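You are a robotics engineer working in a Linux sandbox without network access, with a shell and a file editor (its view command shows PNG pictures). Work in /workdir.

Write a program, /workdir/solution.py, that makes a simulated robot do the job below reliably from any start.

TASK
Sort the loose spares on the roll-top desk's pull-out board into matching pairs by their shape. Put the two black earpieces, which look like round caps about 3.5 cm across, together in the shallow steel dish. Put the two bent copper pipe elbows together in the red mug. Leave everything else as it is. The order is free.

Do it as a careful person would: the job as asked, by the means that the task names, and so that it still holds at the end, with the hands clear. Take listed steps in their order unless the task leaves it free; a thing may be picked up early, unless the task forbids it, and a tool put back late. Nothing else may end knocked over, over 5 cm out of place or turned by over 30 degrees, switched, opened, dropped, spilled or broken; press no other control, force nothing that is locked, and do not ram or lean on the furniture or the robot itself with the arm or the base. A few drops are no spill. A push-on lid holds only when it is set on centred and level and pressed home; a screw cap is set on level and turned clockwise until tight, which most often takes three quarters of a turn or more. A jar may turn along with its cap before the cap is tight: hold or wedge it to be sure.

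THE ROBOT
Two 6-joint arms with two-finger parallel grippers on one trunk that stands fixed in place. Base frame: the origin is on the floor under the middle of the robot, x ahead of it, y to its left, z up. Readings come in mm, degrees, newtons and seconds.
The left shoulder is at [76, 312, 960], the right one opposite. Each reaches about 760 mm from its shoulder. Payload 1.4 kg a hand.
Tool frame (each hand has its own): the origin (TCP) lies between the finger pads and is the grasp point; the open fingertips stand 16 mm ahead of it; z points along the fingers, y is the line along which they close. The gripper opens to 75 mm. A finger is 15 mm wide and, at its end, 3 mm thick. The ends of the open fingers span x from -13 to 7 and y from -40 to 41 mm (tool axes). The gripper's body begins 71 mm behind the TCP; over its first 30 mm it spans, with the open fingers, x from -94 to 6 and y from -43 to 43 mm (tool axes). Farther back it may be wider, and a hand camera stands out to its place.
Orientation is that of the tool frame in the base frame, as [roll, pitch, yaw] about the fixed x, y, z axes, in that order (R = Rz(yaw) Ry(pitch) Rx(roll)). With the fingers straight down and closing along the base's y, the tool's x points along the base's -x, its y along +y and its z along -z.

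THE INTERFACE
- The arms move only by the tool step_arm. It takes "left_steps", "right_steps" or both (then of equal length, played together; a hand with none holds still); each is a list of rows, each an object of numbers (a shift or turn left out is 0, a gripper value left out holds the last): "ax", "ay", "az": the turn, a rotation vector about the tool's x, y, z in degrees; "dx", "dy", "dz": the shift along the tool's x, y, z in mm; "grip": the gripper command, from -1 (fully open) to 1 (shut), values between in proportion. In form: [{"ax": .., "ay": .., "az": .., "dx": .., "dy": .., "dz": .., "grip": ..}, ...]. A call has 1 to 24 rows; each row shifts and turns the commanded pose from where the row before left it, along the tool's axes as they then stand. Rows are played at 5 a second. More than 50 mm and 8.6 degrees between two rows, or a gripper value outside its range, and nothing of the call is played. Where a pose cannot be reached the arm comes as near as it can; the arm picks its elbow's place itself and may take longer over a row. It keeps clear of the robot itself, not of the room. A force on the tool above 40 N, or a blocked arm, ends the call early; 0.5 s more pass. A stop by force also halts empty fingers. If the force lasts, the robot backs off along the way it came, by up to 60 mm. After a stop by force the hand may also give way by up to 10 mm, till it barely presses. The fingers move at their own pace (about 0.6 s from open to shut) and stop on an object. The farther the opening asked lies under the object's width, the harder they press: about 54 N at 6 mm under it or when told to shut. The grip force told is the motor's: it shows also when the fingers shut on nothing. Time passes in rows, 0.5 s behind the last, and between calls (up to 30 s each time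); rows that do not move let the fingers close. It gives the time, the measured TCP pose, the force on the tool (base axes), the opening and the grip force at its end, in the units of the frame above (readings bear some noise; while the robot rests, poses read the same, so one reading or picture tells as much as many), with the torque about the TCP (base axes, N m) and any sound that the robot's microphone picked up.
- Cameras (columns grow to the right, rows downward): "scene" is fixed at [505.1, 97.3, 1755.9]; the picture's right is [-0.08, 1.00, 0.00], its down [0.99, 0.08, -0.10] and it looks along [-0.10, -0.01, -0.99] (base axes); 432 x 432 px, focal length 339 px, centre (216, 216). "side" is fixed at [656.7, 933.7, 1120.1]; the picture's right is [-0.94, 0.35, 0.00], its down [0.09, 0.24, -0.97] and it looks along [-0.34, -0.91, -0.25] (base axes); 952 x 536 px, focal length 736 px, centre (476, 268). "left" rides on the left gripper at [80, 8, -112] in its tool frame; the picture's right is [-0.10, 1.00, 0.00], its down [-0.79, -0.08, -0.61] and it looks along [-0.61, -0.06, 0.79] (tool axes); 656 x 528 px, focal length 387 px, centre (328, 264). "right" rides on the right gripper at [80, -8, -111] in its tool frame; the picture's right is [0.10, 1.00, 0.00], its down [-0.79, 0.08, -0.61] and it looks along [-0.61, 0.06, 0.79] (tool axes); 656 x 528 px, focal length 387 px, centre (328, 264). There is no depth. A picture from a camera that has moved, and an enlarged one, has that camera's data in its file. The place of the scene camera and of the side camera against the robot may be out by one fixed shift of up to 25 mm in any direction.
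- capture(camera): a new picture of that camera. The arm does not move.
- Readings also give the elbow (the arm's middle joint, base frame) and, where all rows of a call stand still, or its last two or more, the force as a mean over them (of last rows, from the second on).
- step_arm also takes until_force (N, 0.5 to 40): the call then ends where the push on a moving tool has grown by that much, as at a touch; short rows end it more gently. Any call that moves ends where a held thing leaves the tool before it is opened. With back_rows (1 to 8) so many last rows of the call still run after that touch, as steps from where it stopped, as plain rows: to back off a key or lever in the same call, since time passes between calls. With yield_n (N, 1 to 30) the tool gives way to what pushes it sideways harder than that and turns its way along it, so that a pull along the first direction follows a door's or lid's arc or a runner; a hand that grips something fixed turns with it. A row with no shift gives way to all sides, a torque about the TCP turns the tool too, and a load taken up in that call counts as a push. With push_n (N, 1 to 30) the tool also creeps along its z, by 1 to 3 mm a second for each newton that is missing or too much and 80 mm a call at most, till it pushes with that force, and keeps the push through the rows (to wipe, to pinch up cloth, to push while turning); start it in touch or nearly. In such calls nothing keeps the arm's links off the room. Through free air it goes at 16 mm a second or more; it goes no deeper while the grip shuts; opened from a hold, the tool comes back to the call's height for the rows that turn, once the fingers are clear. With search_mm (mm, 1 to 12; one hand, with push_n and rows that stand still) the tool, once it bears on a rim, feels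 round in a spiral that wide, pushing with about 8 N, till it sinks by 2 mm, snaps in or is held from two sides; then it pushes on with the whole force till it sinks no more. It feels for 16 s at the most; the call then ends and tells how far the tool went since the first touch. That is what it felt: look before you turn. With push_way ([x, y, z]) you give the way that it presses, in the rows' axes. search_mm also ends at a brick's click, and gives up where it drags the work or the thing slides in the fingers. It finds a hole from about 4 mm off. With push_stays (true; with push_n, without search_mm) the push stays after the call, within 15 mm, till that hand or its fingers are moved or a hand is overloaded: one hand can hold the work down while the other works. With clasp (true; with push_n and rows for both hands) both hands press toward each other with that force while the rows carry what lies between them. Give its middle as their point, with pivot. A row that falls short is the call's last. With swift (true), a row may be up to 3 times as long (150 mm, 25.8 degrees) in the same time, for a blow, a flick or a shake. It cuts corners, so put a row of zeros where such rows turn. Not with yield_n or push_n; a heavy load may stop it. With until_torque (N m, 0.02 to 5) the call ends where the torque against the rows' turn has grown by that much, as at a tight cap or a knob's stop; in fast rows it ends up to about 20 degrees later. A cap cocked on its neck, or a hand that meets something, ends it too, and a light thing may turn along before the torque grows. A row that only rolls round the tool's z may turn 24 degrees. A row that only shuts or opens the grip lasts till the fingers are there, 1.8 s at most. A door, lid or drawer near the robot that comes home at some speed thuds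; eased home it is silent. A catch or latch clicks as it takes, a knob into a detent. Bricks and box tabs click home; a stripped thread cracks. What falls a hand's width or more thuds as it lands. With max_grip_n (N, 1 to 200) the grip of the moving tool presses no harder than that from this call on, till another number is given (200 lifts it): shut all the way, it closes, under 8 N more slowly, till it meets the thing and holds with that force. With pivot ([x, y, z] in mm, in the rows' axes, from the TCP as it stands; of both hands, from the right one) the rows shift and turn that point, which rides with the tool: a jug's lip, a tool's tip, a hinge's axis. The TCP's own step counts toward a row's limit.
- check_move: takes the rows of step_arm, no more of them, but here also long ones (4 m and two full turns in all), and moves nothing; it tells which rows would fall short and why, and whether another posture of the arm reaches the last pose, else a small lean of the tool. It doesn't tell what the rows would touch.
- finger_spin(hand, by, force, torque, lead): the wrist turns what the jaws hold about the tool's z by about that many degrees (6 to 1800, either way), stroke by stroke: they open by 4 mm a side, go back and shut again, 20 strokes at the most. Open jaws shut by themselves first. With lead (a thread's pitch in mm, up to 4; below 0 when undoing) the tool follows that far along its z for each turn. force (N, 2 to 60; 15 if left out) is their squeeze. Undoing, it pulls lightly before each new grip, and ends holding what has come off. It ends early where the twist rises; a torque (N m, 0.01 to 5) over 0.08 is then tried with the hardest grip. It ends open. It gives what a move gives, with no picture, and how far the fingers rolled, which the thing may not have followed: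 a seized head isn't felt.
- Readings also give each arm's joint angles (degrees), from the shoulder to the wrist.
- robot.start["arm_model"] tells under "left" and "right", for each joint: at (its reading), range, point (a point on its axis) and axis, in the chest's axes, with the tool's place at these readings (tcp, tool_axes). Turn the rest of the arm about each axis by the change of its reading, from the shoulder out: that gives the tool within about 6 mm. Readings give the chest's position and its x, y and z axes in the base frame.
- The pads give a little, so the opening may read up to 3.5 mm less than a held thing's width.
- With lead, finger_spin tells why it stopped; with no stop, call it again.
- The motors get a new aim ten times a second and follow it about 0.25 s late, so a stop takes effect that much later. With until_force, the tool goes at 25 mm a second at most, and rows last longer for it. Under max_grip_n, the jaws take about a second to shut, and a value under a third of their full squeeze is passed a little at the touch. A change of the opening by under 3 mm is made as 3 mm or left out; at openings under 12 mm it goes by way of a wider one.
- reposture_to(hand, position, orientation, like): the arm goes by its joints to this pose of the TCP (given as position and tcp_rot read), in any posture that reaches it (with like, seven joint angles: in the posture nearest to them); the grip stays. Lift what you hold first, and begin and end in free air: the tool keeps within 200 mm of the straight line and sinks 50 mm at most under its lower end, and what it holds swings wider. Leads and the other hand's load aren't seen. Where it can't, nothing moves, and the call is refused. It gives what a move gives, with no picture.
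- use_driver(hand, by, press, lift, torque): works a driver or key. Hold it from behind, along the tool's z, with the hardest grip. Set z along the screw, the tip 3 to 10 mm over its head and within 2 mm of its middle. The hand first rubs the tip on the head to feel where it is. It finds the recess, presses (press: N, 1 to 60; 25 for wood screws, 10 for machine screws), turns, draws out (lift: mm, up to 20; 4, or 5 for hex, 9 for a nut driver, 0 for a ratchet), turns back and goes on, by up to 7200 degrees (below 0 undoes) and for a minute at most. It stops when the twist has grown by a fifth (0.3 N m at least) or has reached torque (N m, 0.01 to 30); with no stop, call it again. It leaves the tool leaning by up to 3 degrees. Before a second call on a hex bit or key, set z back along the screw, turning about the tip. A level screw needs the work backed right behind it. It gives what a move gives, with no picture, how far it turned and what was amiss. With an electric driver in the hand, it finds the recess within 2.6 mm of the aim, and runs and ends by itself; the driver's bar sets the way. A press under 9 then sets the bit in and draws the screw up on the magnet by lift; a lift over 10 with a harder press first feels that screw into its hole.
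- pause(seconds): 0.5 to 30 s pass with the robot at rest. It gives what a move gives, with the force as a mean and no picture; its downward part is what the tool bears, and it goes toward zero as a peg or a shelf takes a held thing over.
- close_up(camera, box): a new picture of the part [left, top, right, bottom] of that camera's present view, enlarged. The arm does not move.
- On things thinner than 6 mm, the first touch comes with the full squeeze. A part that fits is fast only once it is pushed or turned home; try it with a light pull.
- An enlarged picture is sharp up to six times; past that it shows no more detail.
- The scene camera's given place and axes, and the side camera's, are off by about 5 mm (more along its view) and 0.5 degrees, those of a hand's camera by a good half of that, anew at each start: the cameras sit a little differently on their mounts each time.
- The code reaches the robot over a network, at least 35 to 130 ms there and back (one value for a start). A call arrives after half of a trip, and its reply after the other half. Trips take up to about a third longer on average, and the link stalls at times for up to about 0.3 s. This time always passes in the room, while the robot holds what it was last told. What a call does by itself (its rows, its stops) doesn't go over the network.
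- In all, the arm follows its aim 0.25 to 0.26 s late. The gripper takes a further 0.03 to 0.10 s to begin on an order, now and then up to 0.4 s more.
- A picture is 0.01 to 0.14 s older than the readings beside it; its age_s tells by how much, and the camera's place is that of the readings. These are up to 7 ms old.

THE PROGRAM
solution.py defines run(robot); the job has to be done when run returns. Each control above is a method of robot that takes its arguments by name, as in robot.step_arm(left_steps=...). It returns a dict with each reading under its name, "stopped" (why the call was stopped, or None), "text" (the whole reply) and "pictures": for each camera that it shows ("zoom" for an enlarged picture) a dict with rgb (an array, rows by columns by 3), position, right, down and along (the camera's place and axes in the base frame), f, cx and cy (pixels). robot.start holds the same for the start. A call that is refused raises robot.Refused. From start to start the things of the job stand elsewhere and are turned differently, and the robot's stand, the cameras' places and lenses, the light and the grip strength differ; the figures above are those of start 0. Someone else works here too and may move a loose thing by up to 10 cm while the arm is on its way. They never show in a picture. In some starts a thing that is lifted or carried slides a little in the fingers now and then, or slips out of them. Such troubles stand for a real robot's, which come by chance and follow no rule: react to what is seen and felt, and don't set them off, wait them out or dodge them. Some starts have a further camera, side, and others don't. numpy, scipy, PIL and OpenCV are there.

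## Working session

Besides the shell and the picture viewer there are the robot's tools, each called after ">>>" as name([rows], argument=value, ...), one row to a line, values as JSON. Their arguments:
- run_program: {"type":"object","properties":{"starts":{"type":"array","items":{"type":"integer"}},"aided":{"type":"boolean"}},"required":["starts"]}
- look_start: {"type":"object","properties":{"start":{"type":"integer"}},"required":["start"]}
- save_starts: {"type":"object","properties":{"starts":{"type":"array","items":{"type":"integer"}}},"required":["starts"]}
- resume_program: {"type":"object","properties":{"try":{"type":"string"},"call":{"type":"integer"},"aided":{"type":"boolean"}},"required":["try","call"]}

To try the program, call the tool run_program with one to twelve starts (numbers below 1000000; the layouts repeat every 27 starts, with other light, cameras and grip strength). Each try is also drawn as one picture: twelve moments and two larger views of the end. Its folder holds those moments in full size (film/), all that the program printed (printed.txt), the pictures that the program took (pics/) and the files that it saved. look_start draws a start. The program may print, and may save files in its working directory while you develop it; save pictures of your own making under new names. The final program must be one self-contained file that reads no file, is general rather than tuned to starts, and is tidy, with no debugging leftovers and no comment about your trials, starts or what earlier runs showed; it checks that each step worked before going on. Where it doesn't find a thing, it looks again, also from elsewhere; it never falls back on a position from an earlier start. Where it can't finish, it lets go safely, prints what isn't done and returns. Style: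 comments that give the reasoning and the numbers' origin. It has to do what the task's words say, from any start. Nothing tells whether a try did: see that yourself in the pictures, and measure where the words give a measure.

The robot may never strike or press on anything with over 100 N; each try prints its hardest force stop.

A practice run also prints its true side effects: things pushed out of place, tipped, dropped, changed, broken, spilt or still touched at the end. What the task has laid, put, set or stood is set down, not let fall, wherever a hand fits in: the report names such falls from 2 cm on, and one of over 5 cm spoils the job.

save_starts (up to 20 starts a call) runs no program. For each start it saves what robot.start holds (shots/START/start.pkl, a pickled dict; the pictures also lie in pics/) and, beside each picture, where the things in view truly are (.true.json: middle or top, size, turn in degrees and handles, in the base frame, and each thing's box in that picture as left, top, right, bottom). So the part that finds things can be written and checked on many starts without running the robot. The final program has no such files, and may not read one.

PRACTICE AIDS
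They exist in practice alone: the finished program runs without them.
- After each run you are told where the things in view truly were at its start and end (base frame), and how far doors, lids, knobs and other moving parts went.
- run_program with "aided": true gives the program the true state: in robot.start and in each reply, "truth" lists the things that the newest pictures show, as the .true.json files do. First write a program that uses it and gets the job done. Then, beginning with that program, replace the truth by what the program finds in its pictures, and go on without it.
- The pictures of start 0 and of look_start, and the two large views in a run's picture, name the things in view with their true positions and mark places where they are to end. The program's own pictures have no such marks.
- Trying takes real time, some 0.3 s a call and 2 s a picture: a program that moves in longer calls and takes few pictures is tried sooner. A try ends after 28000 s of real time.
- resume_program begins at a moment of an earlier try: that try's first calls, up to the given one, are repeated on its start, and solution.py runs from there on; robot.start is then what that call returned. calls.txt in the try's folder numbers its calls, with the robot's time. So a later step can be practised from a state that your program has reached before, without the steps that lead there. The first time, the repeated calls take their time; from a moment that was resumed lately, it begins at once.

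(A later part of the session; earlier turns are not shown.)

```bash
cd /workdir && cat src/d_board.py src/e_things.py
```

```text
# ---------------------------------------------------------------- the board

DESK_HEIGHT_GUESS = 740  # a usual desk height; it only aims the first close-ups
GRID_PITCH = 10.0        # the cutting mat's centimetre grid
MAT_THICKNESS = 3.0
DESK_EDGE = 276.0


def find_mat(view):
    """The mat's rough middle: a green patch of about A4 size with red wood around it."""
    points = plane_grid(np.array([575, 0, DESK_HEIGHT_GUESS]), 400, 600, 5)
    red, free = view.sample(points, view.red, view.free)
    red = np.where(free > 0.99, red, np.median(view.red))
    contrast = cv2.blur(red, (90, 62)) - cv2.blur(red, (58, 40))
    return points.reshape(-1, 3)[np.argmax(contrast)], float(contrast.max())


def look_from_above(robot, mat):
    """Six close-ups, which cover the board however the camera is turned, joined to one picture."""
    whole = View(robot.capture(camera="scene")["pictures"]["scene"])
    tiles = [close_up(robot, whole, mat + (dx, dy, 0), 122) for dx in (-105, 65) for dy in (-185, -10, 165)]
    return joined([whole] + tiles, mat + (-20, -10, 0))


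class Board:
    """Height, place and edges of the board. Its own frame starts at the front right corner."""

    def __init__(self, top, mat):
        points = plane_grid(mat, 100, 145, 0.5)
        red, grey = top.sample(points, top.red, top.grey)
        self.mat_red = float(np.percentile(red, 25))
        green = shrunk(red < self.mat_red + 0.08, 4)
        self.mat_grey = float(np.median(grey[green]))
        # The camera's height is known only to 3 cm; the grid's apparent pitch gives it to 1 mm.
        lines = np.clip(grey - blur(grey, 4), -0.1, 0.3) * green
        spectrum = np.abs(np.fft.rfft2(lines - lines[green].mean() * green, (2048, 2048)))
        fx, fy = np.meshgrid(np.fft.fftfreq(2048, 0.5), np.fft.rfftfreq(2048, 0.5), indexing="ij")
        frequency = np.hypot(fx, fy) * GRID_PITCH / 3  # the third harmonic is the more exact
        power = spectrum ** 2 * (np.abs(frequency - 1) < 0.08)
        power *= power > 0.2 * power.max()
        scale = (power * frequency).sum() / power.sum()
        self.mat = top.pos + (mat - top.pos) * scale
        self.mat_z = self.mat[2]
        self.z = self.mat_z - MAT_THICKNESS

        points = plane_grid(self.mat - (0, 0, MAT_THICKNESS), 215, 300, 1.0)
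        red, free = top.sample(points, top.red, top.free)
        rise_x, rise_y = np.gradient(blur(np.minimum(red, self.mat_red + 0.5), 1.5))
        seen = shrunk(free > 0.99, 6)
        rise_x, rise_y = rise_x * seen, rise_y * seen
        # An edge is where the red rises from floor to wood along most of a line outside the mat.
        front = [points[np.argmax(np.median(rise_x[:105, c - 70:c + 70], 1)), c] for c in (190, 400)]
        self.R = rot(2, np.degrees(np.arctan2(front[0][0] - front[1][0], front[1][1] - front[0][1])))
        right = points[170, np.argmax(np.median(rise_y[60:280, :145], 0))]
        left = points[170, 455 + np.argmin(np.median(rise_y[60:280, 455:], 0))]
        self.corner = right + self.R[:, 0] * ((front[0] - right) @ self.R[:, 0])
        self.width = float((left - right) @ self.R[:, 1])
        self.wood_red = float(np.median(red[int(front[0][0] - points[0, 0, 0]) + 10:, 150:450][:40]))

    def local(self, points):
        return (points - self.corner) @ self.R

    def point(self, local):
        return np.asarray(local, float) @ self.R.T + self.corner

    def inside(self, points):
        """How far the points lie inside the edges of the board's open part."""
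        x, y, _ = np.moveaxis(self.local(points), -1, 0)
        return np.minimum(np.minimum(x, DESK_EDGE - x), np.minimum(y, self.width - y))

    def surface_height(self, point, dish):
        if dish and dish.off_axis(point) < dish.sighted_radius:
            return dish.floor
        return self.mat_z if np.all(np.abs(self.local(point) - self.local(self.mat))[:2] < (100, 145)) else self.z


# ---------------------------------------------------------------- the things
# All sizes were measured in enlarged pictures. A thing's pose is p and R; p is its middle
# (an elbow's: the point where the axes of its legs meet; a container's: the rim's middle).

class Thing:
    """A shape whose outline can be fitted to a picture."""

    def __init__(self, p, yaw=0.0, score=0.0):
        self.p, self.R, self.score = np.array(p, float), rot(2, yaw), score

    @property
    def yaw(self):
        return float(np.degrees(np.arctan2(self.R[1, 0], self.R[0, 0])))

    def surface(self):
        return placed(self.points, self.p, self.R)

    def bodies(self):
        """Convex parts that cover it."""
        return [self.surface()]

    def match(self, view, p, R, gap):
        """How well the picture shows the outline at these poses (up to 1), and the part in sight."""
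        edge, outward = self.outline(view.pos, p, R)
        inside = view.sample(edge - gap * outward, view.red, view.grey, view.free)
        outside = view.sample(edge + gap * outward, view.red, view.grey, view.free)
        weight = inside[2] * outside[2]
        evidence = np.tanh(self.contrast(inside[0] - outside[0], inside[1] - outside[1]))
        seen = weight.mean(1)
        return (evidence * weight).mean(1) / np.maximum(seen, 0.4), seen

    def fitted(self, view, reach, yaw_reach):
        """A copy at the best place within reach mm and yaw_reach degrees, at the same height."""
        def score(x, gap):
            return self.match(view, self.p + x * (1, 1, 0), rot(2, x[:, 2]) @ self.R, gap)[0]

        shifts = np.arange(-reach, reach + 0.1, 3.0)
        coarse = combinations(shifts, shifts, np.arange(-yaw_reach, yaw_reach + 0.1, 15))
        x = coarse[np.argmax(score(coarse, 3.0))]
        x, _ = climb(lambda x: score(x, 2.5), x, (2, 2, 8 * bool(yaw_reach)), 2)
        x, best = climb(lambda x: score(x, 1.3), x, (1, 1, 4 * bool(yaw_reach)), 3)
        found = copy.copy(self)
        found.p, found.R, found.score = self.p + x * (1, 1, 0), rot(2, x[2]) @ self.R, best
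        return found

    def settled(self, view, shifts, axis, pivot):
        """A copy that has slid along the shifts (rows of mm) and turned about the axis to fit the picture.

        Small moves are preferred: one picture tells little about a move along the line of sight.
        """
        def poses(x):
            R = turn(x[:, -1:] * axis)
            return pivot + x[:, :-1] @ shifts + R @ (self.p - pivot), R @ self.R

        def score(x, gap):
            return self.match(view, *poses(x), gap)[0] - 0.02 * norm(x) ** 2

        coarse = combinations(*[np.arange(-3, 3.1, 0.75)] * (len(shifts) + 1))
        x, best = climb(lambda x: score(x, 1.5), coarse[np.argmax(score(coarse, 2.5))], [0.4] * coarse.shape[1], 3)
        found = copy.copy(self)
        (found.p,), (found.R,) = poses(x[None])
        found.score = best
        return found


class Elbow(Thing):
    """An 18 mm pipe. Its legs run along x and y and end 31 mm from where their axes meet."""

    name = "copper elbow"
    radius, leg, bend = 9.0, 31.0, 11.0
    half_height, span = radius, 33.0
    # Ways to hold it: point, direction of closing, width, cost. Across either leg, or across the bend.
    holds = np.array([(22, 0, 0, 90, 18, 0), (0, 22, 0, 0, 18, 0), (6.5, 6.5, 0, 45, 27, 2)])
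    grip_force = 35.0
    tolerated_tilt = 10.0  # of the closing line; the lower finger then still gets under the pipe's middle
    _angles = np.radians([0, 22.5, 45, 67.5, 90])
    axis = np.array([(x, 0, 0) for x in (31, 27, 23, 19, 15)]
                    + list(np.column_stack([11 - 11 * np.sin(_angles), 11 - 11 * np.cos(_angles), 0 * _angles]))
                    + [(0, y, 0) for y in (15, 19, 23, 27, 31)], float)
    along = unit(np.gradient(axis, axis=0))
    _round = ring(radius, radius, 0, 8)
    points = (axis[::2, None] + _round[:, :1] * np.cross(along, UP)[::2, None] + _round[:, 1:2] * UP).reshape(-1, 3)

    @property
    def middle(self):
        return self.p + self.R @ (8, 8, 0)

    def outline(self, eye, p, R):
        axis, along = placed(self.axis, p, R), placed(self.along, 0 * p, R)
        sight = unit(axis - eye)
        side = unit(np.cross(along, sight))
        edge, outward = [axis[:, 1:-1] + s * self.radius * side[:, 1:-1] for s in (1, -1)], []
        outward += [side[:, 1:-1], -side[:, 1:-1]]
        for end, sign in ((0, -1), (-1, 1)):
            # Of an end's circle, the half that bulges out in the picture belongs to the outline.
            tip = sign * along[:, end]
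            out = unit(tip - sight[:, end] * (tip * sight[:, end]).sum(-1, keepdims=True))
            bulge = np.cross(tip, side[:, end])
            bulge = bulge * np.sign((bulge * out).sum(-1, keepdims=True))
            across = np.array([-0.7, -0.35, 0, 0.35, 0.7])[:, None]
            edge.append(axis[:, end, None] + self.radius * (across * side[:, end, None]
                                                            + np.sqrt(1 - across ** 2) * bulge[:, None]))
            outward.append(np.repeat(out[:, None], len(across), 1))
        return np.concatenate(edge, 1), np.concatenate(outward, 1)

    @staticmethod
    def contrast(red, grey):
        return red / 0.2

    def distance(self, points):
        x, y, z = np.moveaxis((points - self.p) @ self.R, -1, 0)
        far, near = np.maximum(x, y), np.minimum(x, y)
        in_bend = np.hypot(x - self.bend, y - self.bend) - self.bend
        radial = np.hypot(np.where(far < self.bend, in_bend, near), z) - self.radius
        return box_distance(radial, far - self.leg)


class Earpiece(Thing):
    """An oval barrel, 35 by 45 mm and 25 mm high, narrow along x."""

    name = "earpiece"
    half_height, span = 12.5, 23.0
    # An oval held at its ends tends to twist out, so that way costs more.
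    holds = np.array([(0, 0, -2, 0, 35, 0), (0, 0, -2, 90, 45, 4)])
    grip_force = 20.0  # plenty for its weight, and gentle on plastic
    tolerated_tilt = 16.0
    # Width (as a share of the widest) against height.
    profile = ((0.72, -12.5), (0.92, -8.0), (1.0, -2.5), (0.9, 4.0), (0.72, 9.5), (0.35, 12.5))
    points = np.concatenate([ring(17.5 * width, 22.5 * width, z, 16) for width, z in profile])

    @property
    def middle(self):
        return self.p

    def outline(self, eye, p, R):
        sight = unit(p - eye)
        side = unit(np.cross(sight, (1.0, 0.3, 0.2)))
        circle = ring(1, 1, 0, 28)
        outward = circle[:, :1] * side[:, None] + circle[:, 1:2] * np.cross(sight, side)[:, None]
        # The outline passes through the farthest point of the body in each direction.
        n = outward @ R
        width, height = np.array(self.profile).T
        oval = np.hypot(17.5 * n[..., 0], 22.5 * n[..., 1]) + 1e-6
        level = np.argmax(oval[..., None] * width + n[..., 2:] * height, -1)
        farthest = np.stack([17.5 ** 2 * n[..., 0] * width[level] / oval,
                             22.5 ** 2 * n[..., 1] * width[level] / oval, height[level]], -1)
        return farthest @ np.swapaxes(R, 1, 2) + p[:, None], outward

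    @staticmethod
    def contrast(red, grey):
        return np.abs(red) / 0.12 - grey / 0.4

    def distance(self, points):
        x, y, z = np.moveaxis((points - self.p) @ self.R, -1, 0)
        width, height = np.array(self.profile).T
        level = np.hypot(x / 17.5, y / 22.5) + 1e-6
        radial = np.hypot(x, y) * (1 - np.interp(z, height, width) / level)
        return box_distance(radial, np.abs(z) - self.half_height)


class Container(Thing):
    """Round, open at the top, and found by its rim."""

    def outline(self, eye, p, R):
        outward = ring(1, 1, 0, 60)
        return p[:, None] + self.sighted_radius * outward, outward

    def off_axis(self, points):
        return norm((points - self.p)[..., :2])


class Dish(Container):
    name = "steel dish"
    height, span, sighted_radius = 42.0, 77.0, 75.0
    points = np.concatenate([ring(76, 76, 0), ring(68, 68, -height)])

    @property
    def floor(self):
        return self.p[2] - 28.5

    @staticmethod
    def contrast(red, grey):
        return np.abs(red) / 0.12 + np.abs(grey) / 0.6

    def distance(self, points):
        """To the wall, which flares from 64 mm radius at the foot to 74 mm at the rim."""
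        z = points[..., 2] - self.p[2]
        radius = np.interp(z, (-self.height, 0), (64, 74))
        return box_distance(np.abs(self.off_axis(points) - radius) - 2.5, z)


class Mug(Container):
    """Its x axis points along the handle. The edge sighted is that of the white inside."""

    name = "red mug"
    height, span, sighted_radius, inner_radius = 96.0, 81.0, 37.7, 34.5
    points = np.concatenate([ring(41, 41, 0), ring(43, 43, -height)])
    handle = combinations((38, 80), (-9, 9), (-8, -80))

    @property
    def floor(self):
        return self.p[2] - self.height + 9

    def bodies(self):
        return [self.surface(), placed(self.handle, self.p, self.R)]

    @staticmethod
    def contrast(red, grey):
        return -red / 0.3 + grey / 0.8

    def distance(self, points):
        x, y, z = np.moveaxis((points - self.p) @ self.R, -1, 0)
        # The mug may stand 4 degrees aslant on the mat's edge, so the wall thickens downward.
        wall = box_distance(np.abs(np.hypot(x, y) - 37.5) - 2.5 + 0.04 * np.minimum(z, 0), z - 1)
        return np.minimum(wall, box_distance(np.abs(x - 59) - 21, np.abs(y) - 9, z + 8))


class Clutter(Thing):
    """A thing that has to stay: the box around its patch, as high as the highest of the tools."""

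    height = 18.0

    def __init__(self, patch):
        centre, size, yaw = cv2.minAreaRect(patch[:, :2].astype(np.float32))
        super().__init__((*centre, patch[0, 2]), yaw)
        self.half = np.array([*size, self.height]) / 2 + 1
        self.points, self.span = combinations(*[(-1, 1)] * 3) * self.half, norm(self.half)

    def distance(self, points):
        return box_distance(*np.moveaxis(np.abs((points - self.p) @ self.R) - self.half, -1, 0))


def box_distance(*sides):
    """Signed distance to the region where all the given signed distances are negative."""
    outside = np.sqrt(sum(np.maximum(side, 0) ** 2 for side in sides))
    deepest = sides[0]
    for side in sides[1:]:
        deepest = np.maximum(deepest, side)
    return outside + np.minimum(deepest, 0)


def peaks(score, points, lowest, apart, count):
    """The points of the highest scores above lowest, at least apart mm from each other."""
    score, found = score.copy(), []
    while len(found) < count and score.max() > lowest:
        found.append(points.reshape(-1, 3)[np.argmax(score)])
        score[norm(points - found[-1]) < apart] = lowest
    return found


def mean_in(image, outer, inner=0):
    """The image's mean over a disc or ring around each pixel."""
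    kernel = disc(outer).astype(np.float32)
    if inner:
        kernel -= np.pad(disc(inner), int(outer) - int(inner))
    return cv2.filter2D(image.astype(np.float32), -1, kernel / kernel.sum(), borderType=cv2.BORDER_CONSTANT)


def hiding(view, *bodies):
    """A copy of the view in which the pixels that these convex bodies cover don't count."""
    view = copy.copy(view)
    view.free = view.free.copy()
    for body in bodies:
        fill_hull(view.free, view.project(body), 0)
    return view


class Finder:
    """Finds the things anywhere on the board, in a picture of any camera whose pose is right.

    Colour gives a few candidates, and the fit of the outline decides. mat_red and mat_grey
    are the mat's levels in this picture, against which the colours are judged.
    """

    STEP = 2.0

    def __init__(self, board, view, mat_red, mat_grey):
        self.board, self.view, self.mat_red, self.mat_grey = board, view, mat_red, mat_grey

    def layer(self, view, height):
        """The picture laid out on a level plane over the board."""
        points = self.board.point(plane_grid(np.array([150, self.board.width / 2, height]), 190, 270, self.STEP))
        red, yellow, grey, free = view.sample(points, view.red, view.yellow, view.grey, view.free)
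        return points, red - self.mat_red, yellow, grey - self.mat_grey, free > 0.99

    def dish(self):
        points, red, _, _, free = self.layer(self.view, MAT_THICKNESS + Dish.height)
        steel = free * ramp(red, 0.02, 0.08) * ramp(red, 0.42, 0.32)
        score = mean_in(steel, 35) - mean_in(steel, 46, 40)
        fits = [Dish(p).fitted(self.view, 18, 0) for p in peaks(score, points, 0.15, 30, 3)]
        return max((dish for dish in fits if dish.score > 0.6), key=lambda dish: dish.score, default=None)

    def mug(self):
        points, red, _, _, free = self.layer(self.view, Mug.height)
        glaze = free * ramp(red, 0.55, 0.85)
        score = np.sqrt(mean_in(glaze, 23, 18).clip(0) * mean_in(free * ramp(red, 0.42, 0.32), 17).clip(0) ** 4)
        fits = [Mug(p).fitted(self.view, 12, 0) for p in peaks(score, points, 0.03, 16, 5)]
        mug = max((mug for mug in fits if mug.score > 0.6), key=lambda mug: mug.score, default=None)
        if mug:
            # The handle is where a spoke over the top of a handle shows the most of the red glaze.
            yaws = np.arange(0, 360, 4)
            spokes = placed(combinations(range(50, 72, 3), (-3, 0, 3), (-18,)), mug.p[None], rot(2, yaws))
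            view = self.view
            red, yellow = view.sample(spokes, view.red, view.yellow)
            mug.R = rot(2, yaws[np.argmax(np.minimum(red - yellow, 0.6).mean(1))])
        return mug

    def elbows(self, dish, mug):
        view = hiding(self.view, *mug.bodies()) if mug else self.view
        points, red, _, _, free = self.layer(view, Elbow.radius)
        on_board = self.board.inside(points) > -10
        around = cv2.medianBlur((255 * ramp(red, 0, 1)).astype(np.uint8), 31) / 255
        copper = (free & on_board & (red > 0.45)) * ramp(red - around, 0.08, 0.25)
        found = []
        for seed in peaks(mean_in(copper, 9), points, 0.12, 25, 6):
            z = self.board.surface_height(seed, dish) + Elbow.radius
            fits = [Elbow((*(seed - rot(2, yaw) @ (8, 8, 0))[:2], z), yaw).fitted(view, 12, 15)
                    for yaw in range(0, 360, 45)]
            found.append(max(fits, key=lambda elbow: elbow.score))
        return distinct(found, 0.55, 15)

    def earpieces(self, dish, mug):
        view = hiding(self.view, mug.surface()) if mug else self.view
        points, red, _, grey, free = self.layer(view, Earpiece.half_height + MAT_THICKNESS)
        on_board = self.board.inside(points) > -5
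        black = (free & on_board) * ramp(red, 0.02, 0.08) * ramp(red, 0.45, 0.35) * ramp(grey, 0.15, -0.15)
        found = []
        for seed in peaks(mean_in(black, 8), points, 0.4, 22, 6):
            z = self.board.surface_height(seed, dish) + Earpiece.half_height
            found.append(Earpiece((*seed[:2], z)).fitted(view, 9, 90))
        # The dark inside of the dish's wall can pass for one.
        return distinct([thing for thing in found if not dish or dish.distance(thing.p) > 6], 0.65, 25)

    def clutter(self, known):
        """Whatever else lies there: patches over a centimetre wide that are neither mat nor wood."""
        view = hiding(self.view, *[body for thing in known for body in thing.bodies()])
        points, red, _, grey, free = self.layer(view, Clutter.height / 2)
        wood = self.board.wood_red - self.board.mat_red
        other = (red > 0.07) & (red < wood - 0.13) & shrunk(free, 1) & (self.board.inside(points) > 1)
        count, labels, stats, _ = cv2.connectedComponentsWithStats(grown(shrunk(other, 2), 2).astype(np.uint8))
        return [Clutter(points[labels == i]) for i in range(1, count) if stats[i, cv2.CC_STAT_AREA] > 50]


def distinct(things, lowest, apart):
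    """The things that fit well enough, best first, each counted once."""
    kept = []
    for thing in sorted(things, key=lambda thing: -thing.score):
        if thing.score > lowest and all(norm(thing.middle - other.middle) > apart for other in kept):
            kept.append(thing)
    return kept
```

```bash
cd /workdir && cat src/g_chart.py src/h_plan.py
```

```text
# ---------------------------------------------------------------- where the hand really is

def textures(images, weight, sigma):
    """The images' detail of about sigma pixels, at even contrast, from the weighted pixels alone."""
    weight = weight[..., None]

    def smooth(values, width):
        return blur(values * weight, width) / (blur(weight, width)[..., None] + 1e-3)

    images = images - (images * weight).sum((0, 1)) / (weight.sum() + 1e-3)
    detail = smooth(images, sigma) - smooth(images, 3 * sigma)
    # Detail under about 1 % is the camera's grain and is not raised.
    return detail / np.sqrt(smooth(detail ** 2, 4 * sigma) + 0.012 ** 2)


class Chart:
    """The bare board as the scene camera shows it, to lay hand pictures over."""

    # From coarse to fine: the grid's step and the size of the detail, in mm.
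    LEVELS = ((5.0, 5.0), (2.5, 2.6), (1.2, 1.2))

    def __init__(self, board, top, bodies):
        self.board, self.bodies, self.levels = board, bodies, []
        top = hiding(top, *bodies)
        for step, size in self.LEVELS:
            points = board.point(plane_grid(np.array([128, board.width / 2, 0]), 152, 252, step))
            red, = top.sample(points, top.red)
            points[..., 2] += MAT_THICKNESS * ramp(blur(red, 2 / step) - board.mat_red, 0.3, 0.15)
            colours, free = top.sample(points, blur(np.dstack([top.red, top.grey]), step / 1.5), top.free)
            # The floor beside the board counts only at the coarsest level, where the edges matter most.
            within = (board.inside(points) > (-20 if step > 3 else 3)) & (board.local(points)[..., 0] < DESK_EDGE - 6)
            self.levels.append((points, colours, shrunk(free > 0.99, 3 / step) & within))

    def refine(self, view, pivot, level, x, information, rounds):
        """Gauss-Newton steps on the camera's shift and turn x. Returns the score, x and its weight."""
        step, size = self.LEVELS[level]
        points, colours, valid = self.levels[level]
        image = blur(np.dstack([view.red, view.grey]), 0.5 * step)
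        change = np.zeros(6)
        for i in range(rounds):
            moved = view.moved(pivot, x)
            if i % 4 == 0:
                sight = points - moved.pos
                sharp = norm(sight) ** 2 / view.f / np.abs(sight[..., 2]) < 2 * size
                free, = moved.sample(points, hiding(moved, *self.bodies).free)
                used = shrunk(free > 0.99, 2) & sharp & valid
                if used.sum() * step ** 2 < 2000:
                    return -1.0, x, 0 * information
                rows, columns = (slice(k.min(), k.max() + 1) for k in np.nonzero(used))
                used, near = used[rows, columns], points[rows, columns]
            own, free = moved.sample(near, image, view.free)
            weight = (used * free).astype(np.float32)
            both = textures(np.dstack([own, colours[rows, columns]]), weight, size / step)
            own, charted = both[..., :2], both[..., 2:]
            slope = np.stack(np.gradient(own + charted, 2 * step, axis=(0, 1)), -1)[used] @ self.board.R[:, :2].T
            # A move of the camera slides what a pixel shows along its line of sight back onto the board.
            sight = (near[used] - moved.pos)[:, None]
            slope[..., 2] = -(slope * sight).sum(-1) / sight[..., 2]
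            J = np.concatenate([slope, np.radians(np.cross(near[used][:, None] - pivot - x[:3], slope))], -1).reshape(-1, 6)
            # Patches that don't match (glare, shadows, things that were moved) count less.
            unlike = blur((own - charted) ** 2 * weight[..., None], 4 * size / step) / (blur(weight, 4 * size / step)[..., None] + 1e-3)
            trust = (weight[..., None] / (0.3 + unlike) ** 2)[used].reshape(-1, 1) * (step / size) ** 2 / 100
            H = J.T @ (J * trust)
            # Grain makes the slopes seem steeper and the steps too short; momentum makes up for it.
            pull = np.linalg.solve(H + information, (J * trust).T @ (own - charted)[used].ravel() - information @ x)
            change = 1.3 * pull + 0.7 * change * (pull @ H @ change > 0)
            x = x + change
            if i > 2 and norm(change * (1, 1, 1, 4, 4, 4)) < 0.08 * step:
                break
        score = ((own * charted).sum(-1) * weight).sum() / (weight.sum() + 3000 / step ** 2)
        return float(score), x, H

    def register(self, view, pivot, covariance):
        """The camera's shift and turn about the pivot that lay its picture best over the chart."""
        information = np.linalg.inv(covariance)
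        spread = np.linalg.cholesky(covariance)
        count = 31 if np.trace(covariance[:3, :3]) > 6 ** 2 else 3
        guesses = [np.zeros(6)] + list(np.random.default_rng(0).normal(size=(count, 6)) @ spread.T)
        for level, rounds, kept in ((0, 16, 4), (1, 24, 2), (2, 24, 1)):
            fits = sorted((self.refine(view, pivot, level, x, information, rounds) for x in guesses),
                          key=lambda fit: 0.005 * fit[1] @ information @ fit[1] - fit[0])
            guesses = []
            for _, x, _ in fits:
                if len(guesses) < kept and all(norm((x - other) * (1, 1, 1, 3, 3, 3)) > 3 for other in guesses):
                    guesses.append(x)
        return fits[0]


# ---------------------------------------------------------------- planning
# Every flaw of a pose has a cost, 1 being about "just noticeable". Costs add up.

TOO_COSTLY = 30.0
OUT_OF_QUESTION = 1e4
FLOOR_GAP = 1.5  # left under the fingertips: about the error of the corrected readings


class Scene:
    """The things on the board, and how much room they and the desk leave."""

    def __init__(self, board, dish, mug, elbows, earpieces, clutter):
        self.board, self.dish, self.mug = board, dish, mug
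        self.spares, self.clutter = elbows + earpieces, clutter

    def things(self):
        return [thing for thing in (self.dish, self.mug, *self.spares, *self.clutter) if thing]

    def without(self, spare):
        scene = copy.copy(self)
        scene.spares = [other for other in self.spares if other is not spare]
        return scene

    def container_of(self, spare):
        return self.mug if isinstance(spare, Elbow) else self.dish

    def desk_distance(self, points):
        """To the desk behind the board; its sizes were measured in pictures from above and the side."""
        x, y, z = np.moveaxis(self.board.local(points), -1, 0)
        top = box_distance(DESK_EDGE + 10 - x, z - 35) - 10       # 45 mm above the board, edge rounded
        side_wall = box_distance(DESK_EDGE + 19 - x, y - 22)       # of the roll top, on the right
        things_on_top = np.minimum(box_distance(DESK_EDGE + 34 - x, z - 65), box_distance(DESK_EDGE + 49 - x, z - 85))
        return np.minimum(np.minimum(top, side_wall), np.minimum(things_on_top, DESK_EDGE + 124 - x))

    def crowding(self, points, wanted, skip=None):
        """The cost of having less than wanted mm around each set of points."""
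        cost = short_of(self.desk_distance(points).min(-1), wanted, 1.5)
        for thing in self.things():
            if thing is not skip:
                # Brushing a loose thing does less harm than leaning on a container or the desk.
                firm = isinstance(thing, Container)
                cost += short_of(room(thing, points, wanted), wanted - 2 * (not firm), 1.5 if firm else 2.5)
        return cost


def room(thing, points, enough):
    """The least distance from each set of points to the thing, where it is less than enough."""
    top = thing.surface()[:, 2].max()
    near = (points[..., 2] < top + enough) & (norm(points[..., :2] - thing.p[:2]) < thing.span + enough)
    distance = np.full(near.shape, float(enough))
    distance[near] = thing.distance(points[near])
    return distance.min(-1)


def orientation(yaw, tilt, lean):
    """Fingers down, leant about the closing line, that line tilted, and all turned about the vertical."""
    return rot(2, yaw) @ rot(0, tilt) @ rot(1, lean) @ FINGERS_DOWN


def way_out(R, share, rise):
    """A straight way up by rise mm, between the vertical (share 0) and back along the fingers (1)."""
    way = UP * (1 - share[..., None]) - R[..., 2] * share[..., None]
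    return way * (rise / np.maximum(way[..., 2], 0.5))[..., None]


def strain(arm, p, R):
    """The cost of a pose near the joints' limits, where no room is left for corrections."""
    margin = joint_margin(arm.joints(p, R))
    return np.where(margin > 2, short_of(margin, 8, 4), OUT_OF_QUESTION)


def best_of(candidates, crowding, low, high):
    """Searches candidates(x), which have a first cost; only the promising ones get their crowding added."""
    def cost(x):
        first = candidates(x).cost
        # The noise lets some dearer poses through, in case the cheap ones are all blocked.
        promising = np.argsort(first * np.random.default_rng(1).uniform(0.2, 1, len(x)))[:1000 if len(x) > 1000 else 300]
        promising = promising[first[promising] < 10 * TOO_COSTLY]
        total = first + OUT_OF_QUESTION
        if len(promising):
            total[promising] = first[promising] + crowding(candidates(x[promising]))
        return total

    x, total = search(cost, low, high)
    best = SimpleNamespace(**{name: value[0] for name, value in vars(candidates(x[None])).items()})
    best.cost = total
    return best


def plan_grasp(scene, arm, thing):
    """The pose p, R to take the thing at, the opening before, and the way from there to the hover pose."""
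    shape, floor = arm.shape, thing.p[2] - thing.half_height
    tips = copy.copy(shape)
    tips.finger = shape.finger[shape.finger[:, 2] > 0]

    def candidates(x):
        which, flip, askew, tilt, lean, slide, depth, share, spare = x.T
        hold = thing.holds[which.astype(int)]
        R = orientation(thing.yaw + hold[:, 3] - 90 + 180 * (flip > 0) + askew, tilt, lean)
        point, width = thing.p + hold[:, :3] @ thing.R.T, hold[:, 4]
        opening = np.minimum(width + spare, FULL_OPENING)
        # The pads go as deep as the floor lets them. The soft arm allows the open fingers to brush it.
        p = point - apply(R, np.column_stack([slide, 0 * slide, depth]))
        lowest = np.einsum("npi,ni->np", tips.fingers(width + spare / 3), R[:, 2]).min(1) + p[:, 2]
        p += UP * np.maximum(floor + FLOOR_GAP - lowest, 0)[:, None] / np.cos(np.radians(tilt))[:, None] ** 2
        p += R[..., 1] * ((point - p) * R[..., 1]).sum(1, keepdims=True)
        margin = pad_margin(apply(np.swapaxes(R, 1, 2), point - p))
        away = way_out(R, share, 2 * thing.half_height + 22)
        cost = (hold[:, 5] + (askew / 14) ** 2 + (tilt / thing.tolerated_tilt) ** 2 + (lean / 45) ** 2
                + short_of(margin, 7.5, 2) + short_of(spare, 22, 8) + strain(arm, p, R) + strain(arm, p + away, R) / 2)
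        return SimpleNamespace(p=p, R=R, away=away, opening=opening, width=width, point=point, askew=askew, cost=cost, margin=margin, x=x)

    def crowding(c):
        fingers, body = placed(shape.fingers(c.opening), c.p, c.R), placed(shape.body, c.p, c.R)
        way = c.away[:, None]
        both = np.concatenate([fingers, body], 1)
        return (scene.crowding(np.concatenate([both, both + way / 2, both + way], 1), 6, skip=thing)
                + short_of(room(thing, np.concatenate([fingers + way * t for t in (0, 0.12, 0.25, 0.4)], 1), 5), 5, 2)
                + short_of(body[..., 2].min(1) - scene.board.mat_z, 8, 2))

    return best_of(candidates, crowding, (0, -1, -35, -35, -65, -8, 0, 0, 8),
                   (len(thing.holds) - 0.01, 1, 35, 35, 65, 2, 11, 1, 24))


def carried(thing, grasp, pose=None):
    """A copy of the thing with its pose in the tool frame, after the pads have turned and centred it."""
    p, R = pose or (grasp.p, grasp.R)
    load, swing = copy.copy(thing), rot(2, grasp.askew)
    load.p = (grasp.point - p) @ R * (1, 0, 1) + swing @ (thing.p - grasp.point) @ R
    load.R = R.T @ swing @ thing.R
    return load


def plan_drop(scene, arm, load, width):
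    """The pose in which an elbow is let go: as deep in the mug as the wedge-shaped fingers go."""
    shape, mug, opening = arm.shape, scene.mug, width + 12

    def candidates(x):
        yaw, tilt, lean, dx, dy, depth, share = x.T
        R = orientation(yaw, tilt, lean)
        p = mug.p + np.column_stack([dx, dy, -depth]) - R @ load.middle
        away = way_out(R, share, np.maximum(depth, 0) + 42)
        # With the closing line tilted, the elbow would stay lying on the lower finger.
        cost = ((tilt / 18) ** 2 + (lean / 60) ** 2 + (dx ** 2 + dy ** 2) / 12 ** 2 + short_of(depth, 40, 20)
                + short_of(depth, 0, 8) + strain(arm, p, R) + strain(arm, p + away, R) / 2)
        return SimpleNamespace(p=p, R=R, away=away, opening=opening + 0 * yaw, cost=cost, x=x)

    def crowding(c):
        own = placed(np.concatenate([shape.fingers(opening), shape.body]), c.p, c.R)
        held, way = placed(load.surface(), c.p, c.R), c.away[:, None]
        points = [own + way * t for t in (0, 0.3, 1)] + [held + way * t for t in (0, 0.2, 0.4, 0.6)]
        return scene.crowding(np.concatenate(points, 1), 6) + short_of(own[..., 2].min(1) - scene.board.mat_z, 8, 2)

    return best_of(candidates, crowding, (-180, -35, -70, -14, -14, -20, 0), (180, 35, 70, 14, 14, 45, 1))


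def plan_set_down(scene, arm, load, width, centre, reach, spot_cost):
    """The pose in which the load stands on the floor, near upright, within reach mm of the centre."""
    shape, opening = arm.shape, width + 12
    skin = np.concatenate([load.surface(), shape.fingers(opening)])

    def candidates(x):
        yaw, tip_x, tip_y, dx, dy, share = x.T
        R = rot(2, yaw) @ rot(0, tip_x) @ rot(1, tip_y) @ load.R.T
        spot = centre + np.column_stack([dx, dy, 0 * dx])
        p = spot - R @ load.middle
        p[:, 2] = centre[2] + FLOOR_GAP - (R[:, 2] @ skin.T).min(1)
        fall = p[:, 2] + (R[:, 2] @ load.surface().T).min(1) - centre[2]
        away = way_out(R, share, scene.dish.p[2] + 14 - centre[2])
        cost = ((tip_x ** 2 + tip_y ** 2) / 16 ** 2 + (fall / 7) ** 2 + spot_cost(spot)
                + strain(arm, p, R) + strain(arm, p + away, R) / 2)
        return SimpleNamespace(p=p, R=R, away=away, opening=opening + 0 * yaw, cost=cost, x=x)

    def crowding(c):
        body, way = placed(shape.body, c.p, c.R), c.away[:, None]
        points = np.concatenate([placed(skin, c.p, c.R), body], 1)
        return (scene.crowding(np.concatenate([points + way * t for t in (0, 0.35, 0.7, 1)], 1), 8)
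                + short_of(body[..., 2].min(1) - scene.board.mat_z, 8, 2))

    return best_of(candidates, crowding, (-180, -40, -40, -reach[0], -reach[1], 0), (180, 40, 40, *reach, 1))


def plan_release(scene, arm, load, width):
    if isinstance(load, Elbow):
        return plan_drop(scene, arm, load, width)
    dish = scene.dish
    # A ring 28 mm from the middle leaves room for the second earpiece and keeps both off the wall.
    return plan_set_down(scene, arm, load, width, np.array([*dish.p[:2], dish.floor]), (36, 36),
                         lambda spot: ((dish.off_axis(spot) - 28) / 8) ** 2)


def plan_lookout(scene, arm, target):
    """A pose well above all things that has the target in the clear upper half of the hand picture."""
    sight = arm.camera_R @ unit(np.array([0, -0.2, 1]))
    points = np.concatenate([arm.shape.fingers(FULL_OPENING), arm.shape.body])

    def candidates(x):
        R, distance = orientation(*x.T[:3]), x[:, 3]
        p = target - apply(R, arm.camera_p + sight * distance[:, None])
        # 60 mm over the mug covers the errors of an arm whose readings are not yet corrected.
        cost = (4 * (1 + (R @ sight)[:, 2]) + ((distance - 260) / 100) ** 2 + strain(arm, p, R)
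                + short_of(p[:, 2] - scene.board.z, Mug.height + FINGER_TIP + 45, 5))
        return SimpleNamespace(p=p, R=R, cost=cost)

    return best_of(candidates, lambda c: scene.crowding(placed(points, c.p, c.R), 45),
                   (-180, -25, -50, 200), (180, 25, 50, 450))


def plan_way(scene, arm, goal):
    """Joint angles that lead to the goal: up, across and down.

    A load is carried low and over the board, so that it comes to no harm if it slips.
    """
    start, end = arm.pose()[0], arm.pose(goal)[0]
    if scene is None:
        choices = np.array([(end[2], 0.0)])
    else:
        choices = combinations(scene.board.z + np.array([45, 55, 65, 80, 100, 120, 140, 170, 210, 260]),
                               (0, -30, 30, -60, 60, -100, 100))
    height, bow = choices[:, :1], choices[:, 1:]
    t = np.linspace(0, 1, 31)
    across = ramp(t, 0.1, 0.9)
    level = start + (end - start) * across[:, None]
    wanted = level + (bow * np.sin(np.pi * across))[..., None] * unit(np.cross(end - start, UP))
    wanted[..., 2] += np.maximum(height - level[:, 2], 0) * np.minimum(ramp(t, 0, 0.2), ramp(t, 1, 0.8))

    # The joints turn evenly, and are then drawn onto the wanted line, the wrist as little as may be.
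    q = np.tile(arm.q + (goal - arm.q) * across[:, None], (len(choices), 1, 1))
    ease = np.array([1, 1, 1, 0.7, 0.3, 0])
    low, high = np.minimum(JOINT_LOW + 3, q), np.maximum(JOINT_HIGH - 3, q)
    for _ in range(6):
        J = arm.jacobian(q)[..., :3, :] * ease
        pull = np.linalg.solve(J @ np.swapaxes(J, -1, -2) + 0.3 * np.eye(3), (wanted - arm.pose(q)[0])[..., None])
        q = np.clip(q + ease * (np.swapaxes(J, -1, -2) @ pull)[..., 0], low, high)
    if scene is None:
        return q[0]

    p, R = arm.pose(q)
    own = [arm.shape.fingers(arm.opening), arm.shape.body] + ([arm.load.surface()] if arm.load else [])
    points = placed(np.concatenate(own), p, R)
    # Half-way the arm trails by up to 10 mm, and an empty hand may as well keep well clear.
    room_wanted = 14 if arm.load else 35 if arm.located else 50
    cost = scene.crowding(points, room_wanted) + short_of(points[..., 2].min(-1) - scene.board.mat_z, 15, 2)
    cost = cost.mean(1) + (bow[:, 0] / 150) ** 2 + (p[..., 2].mean(1) - scene.board.z) / 40
    if arm.load:
        cost += short_of(scene.board.inside(p * (1, 1, 0) + scene.board.z * UP), 35, 15).mean(1)
    return q[np.argmin(cost)]
```

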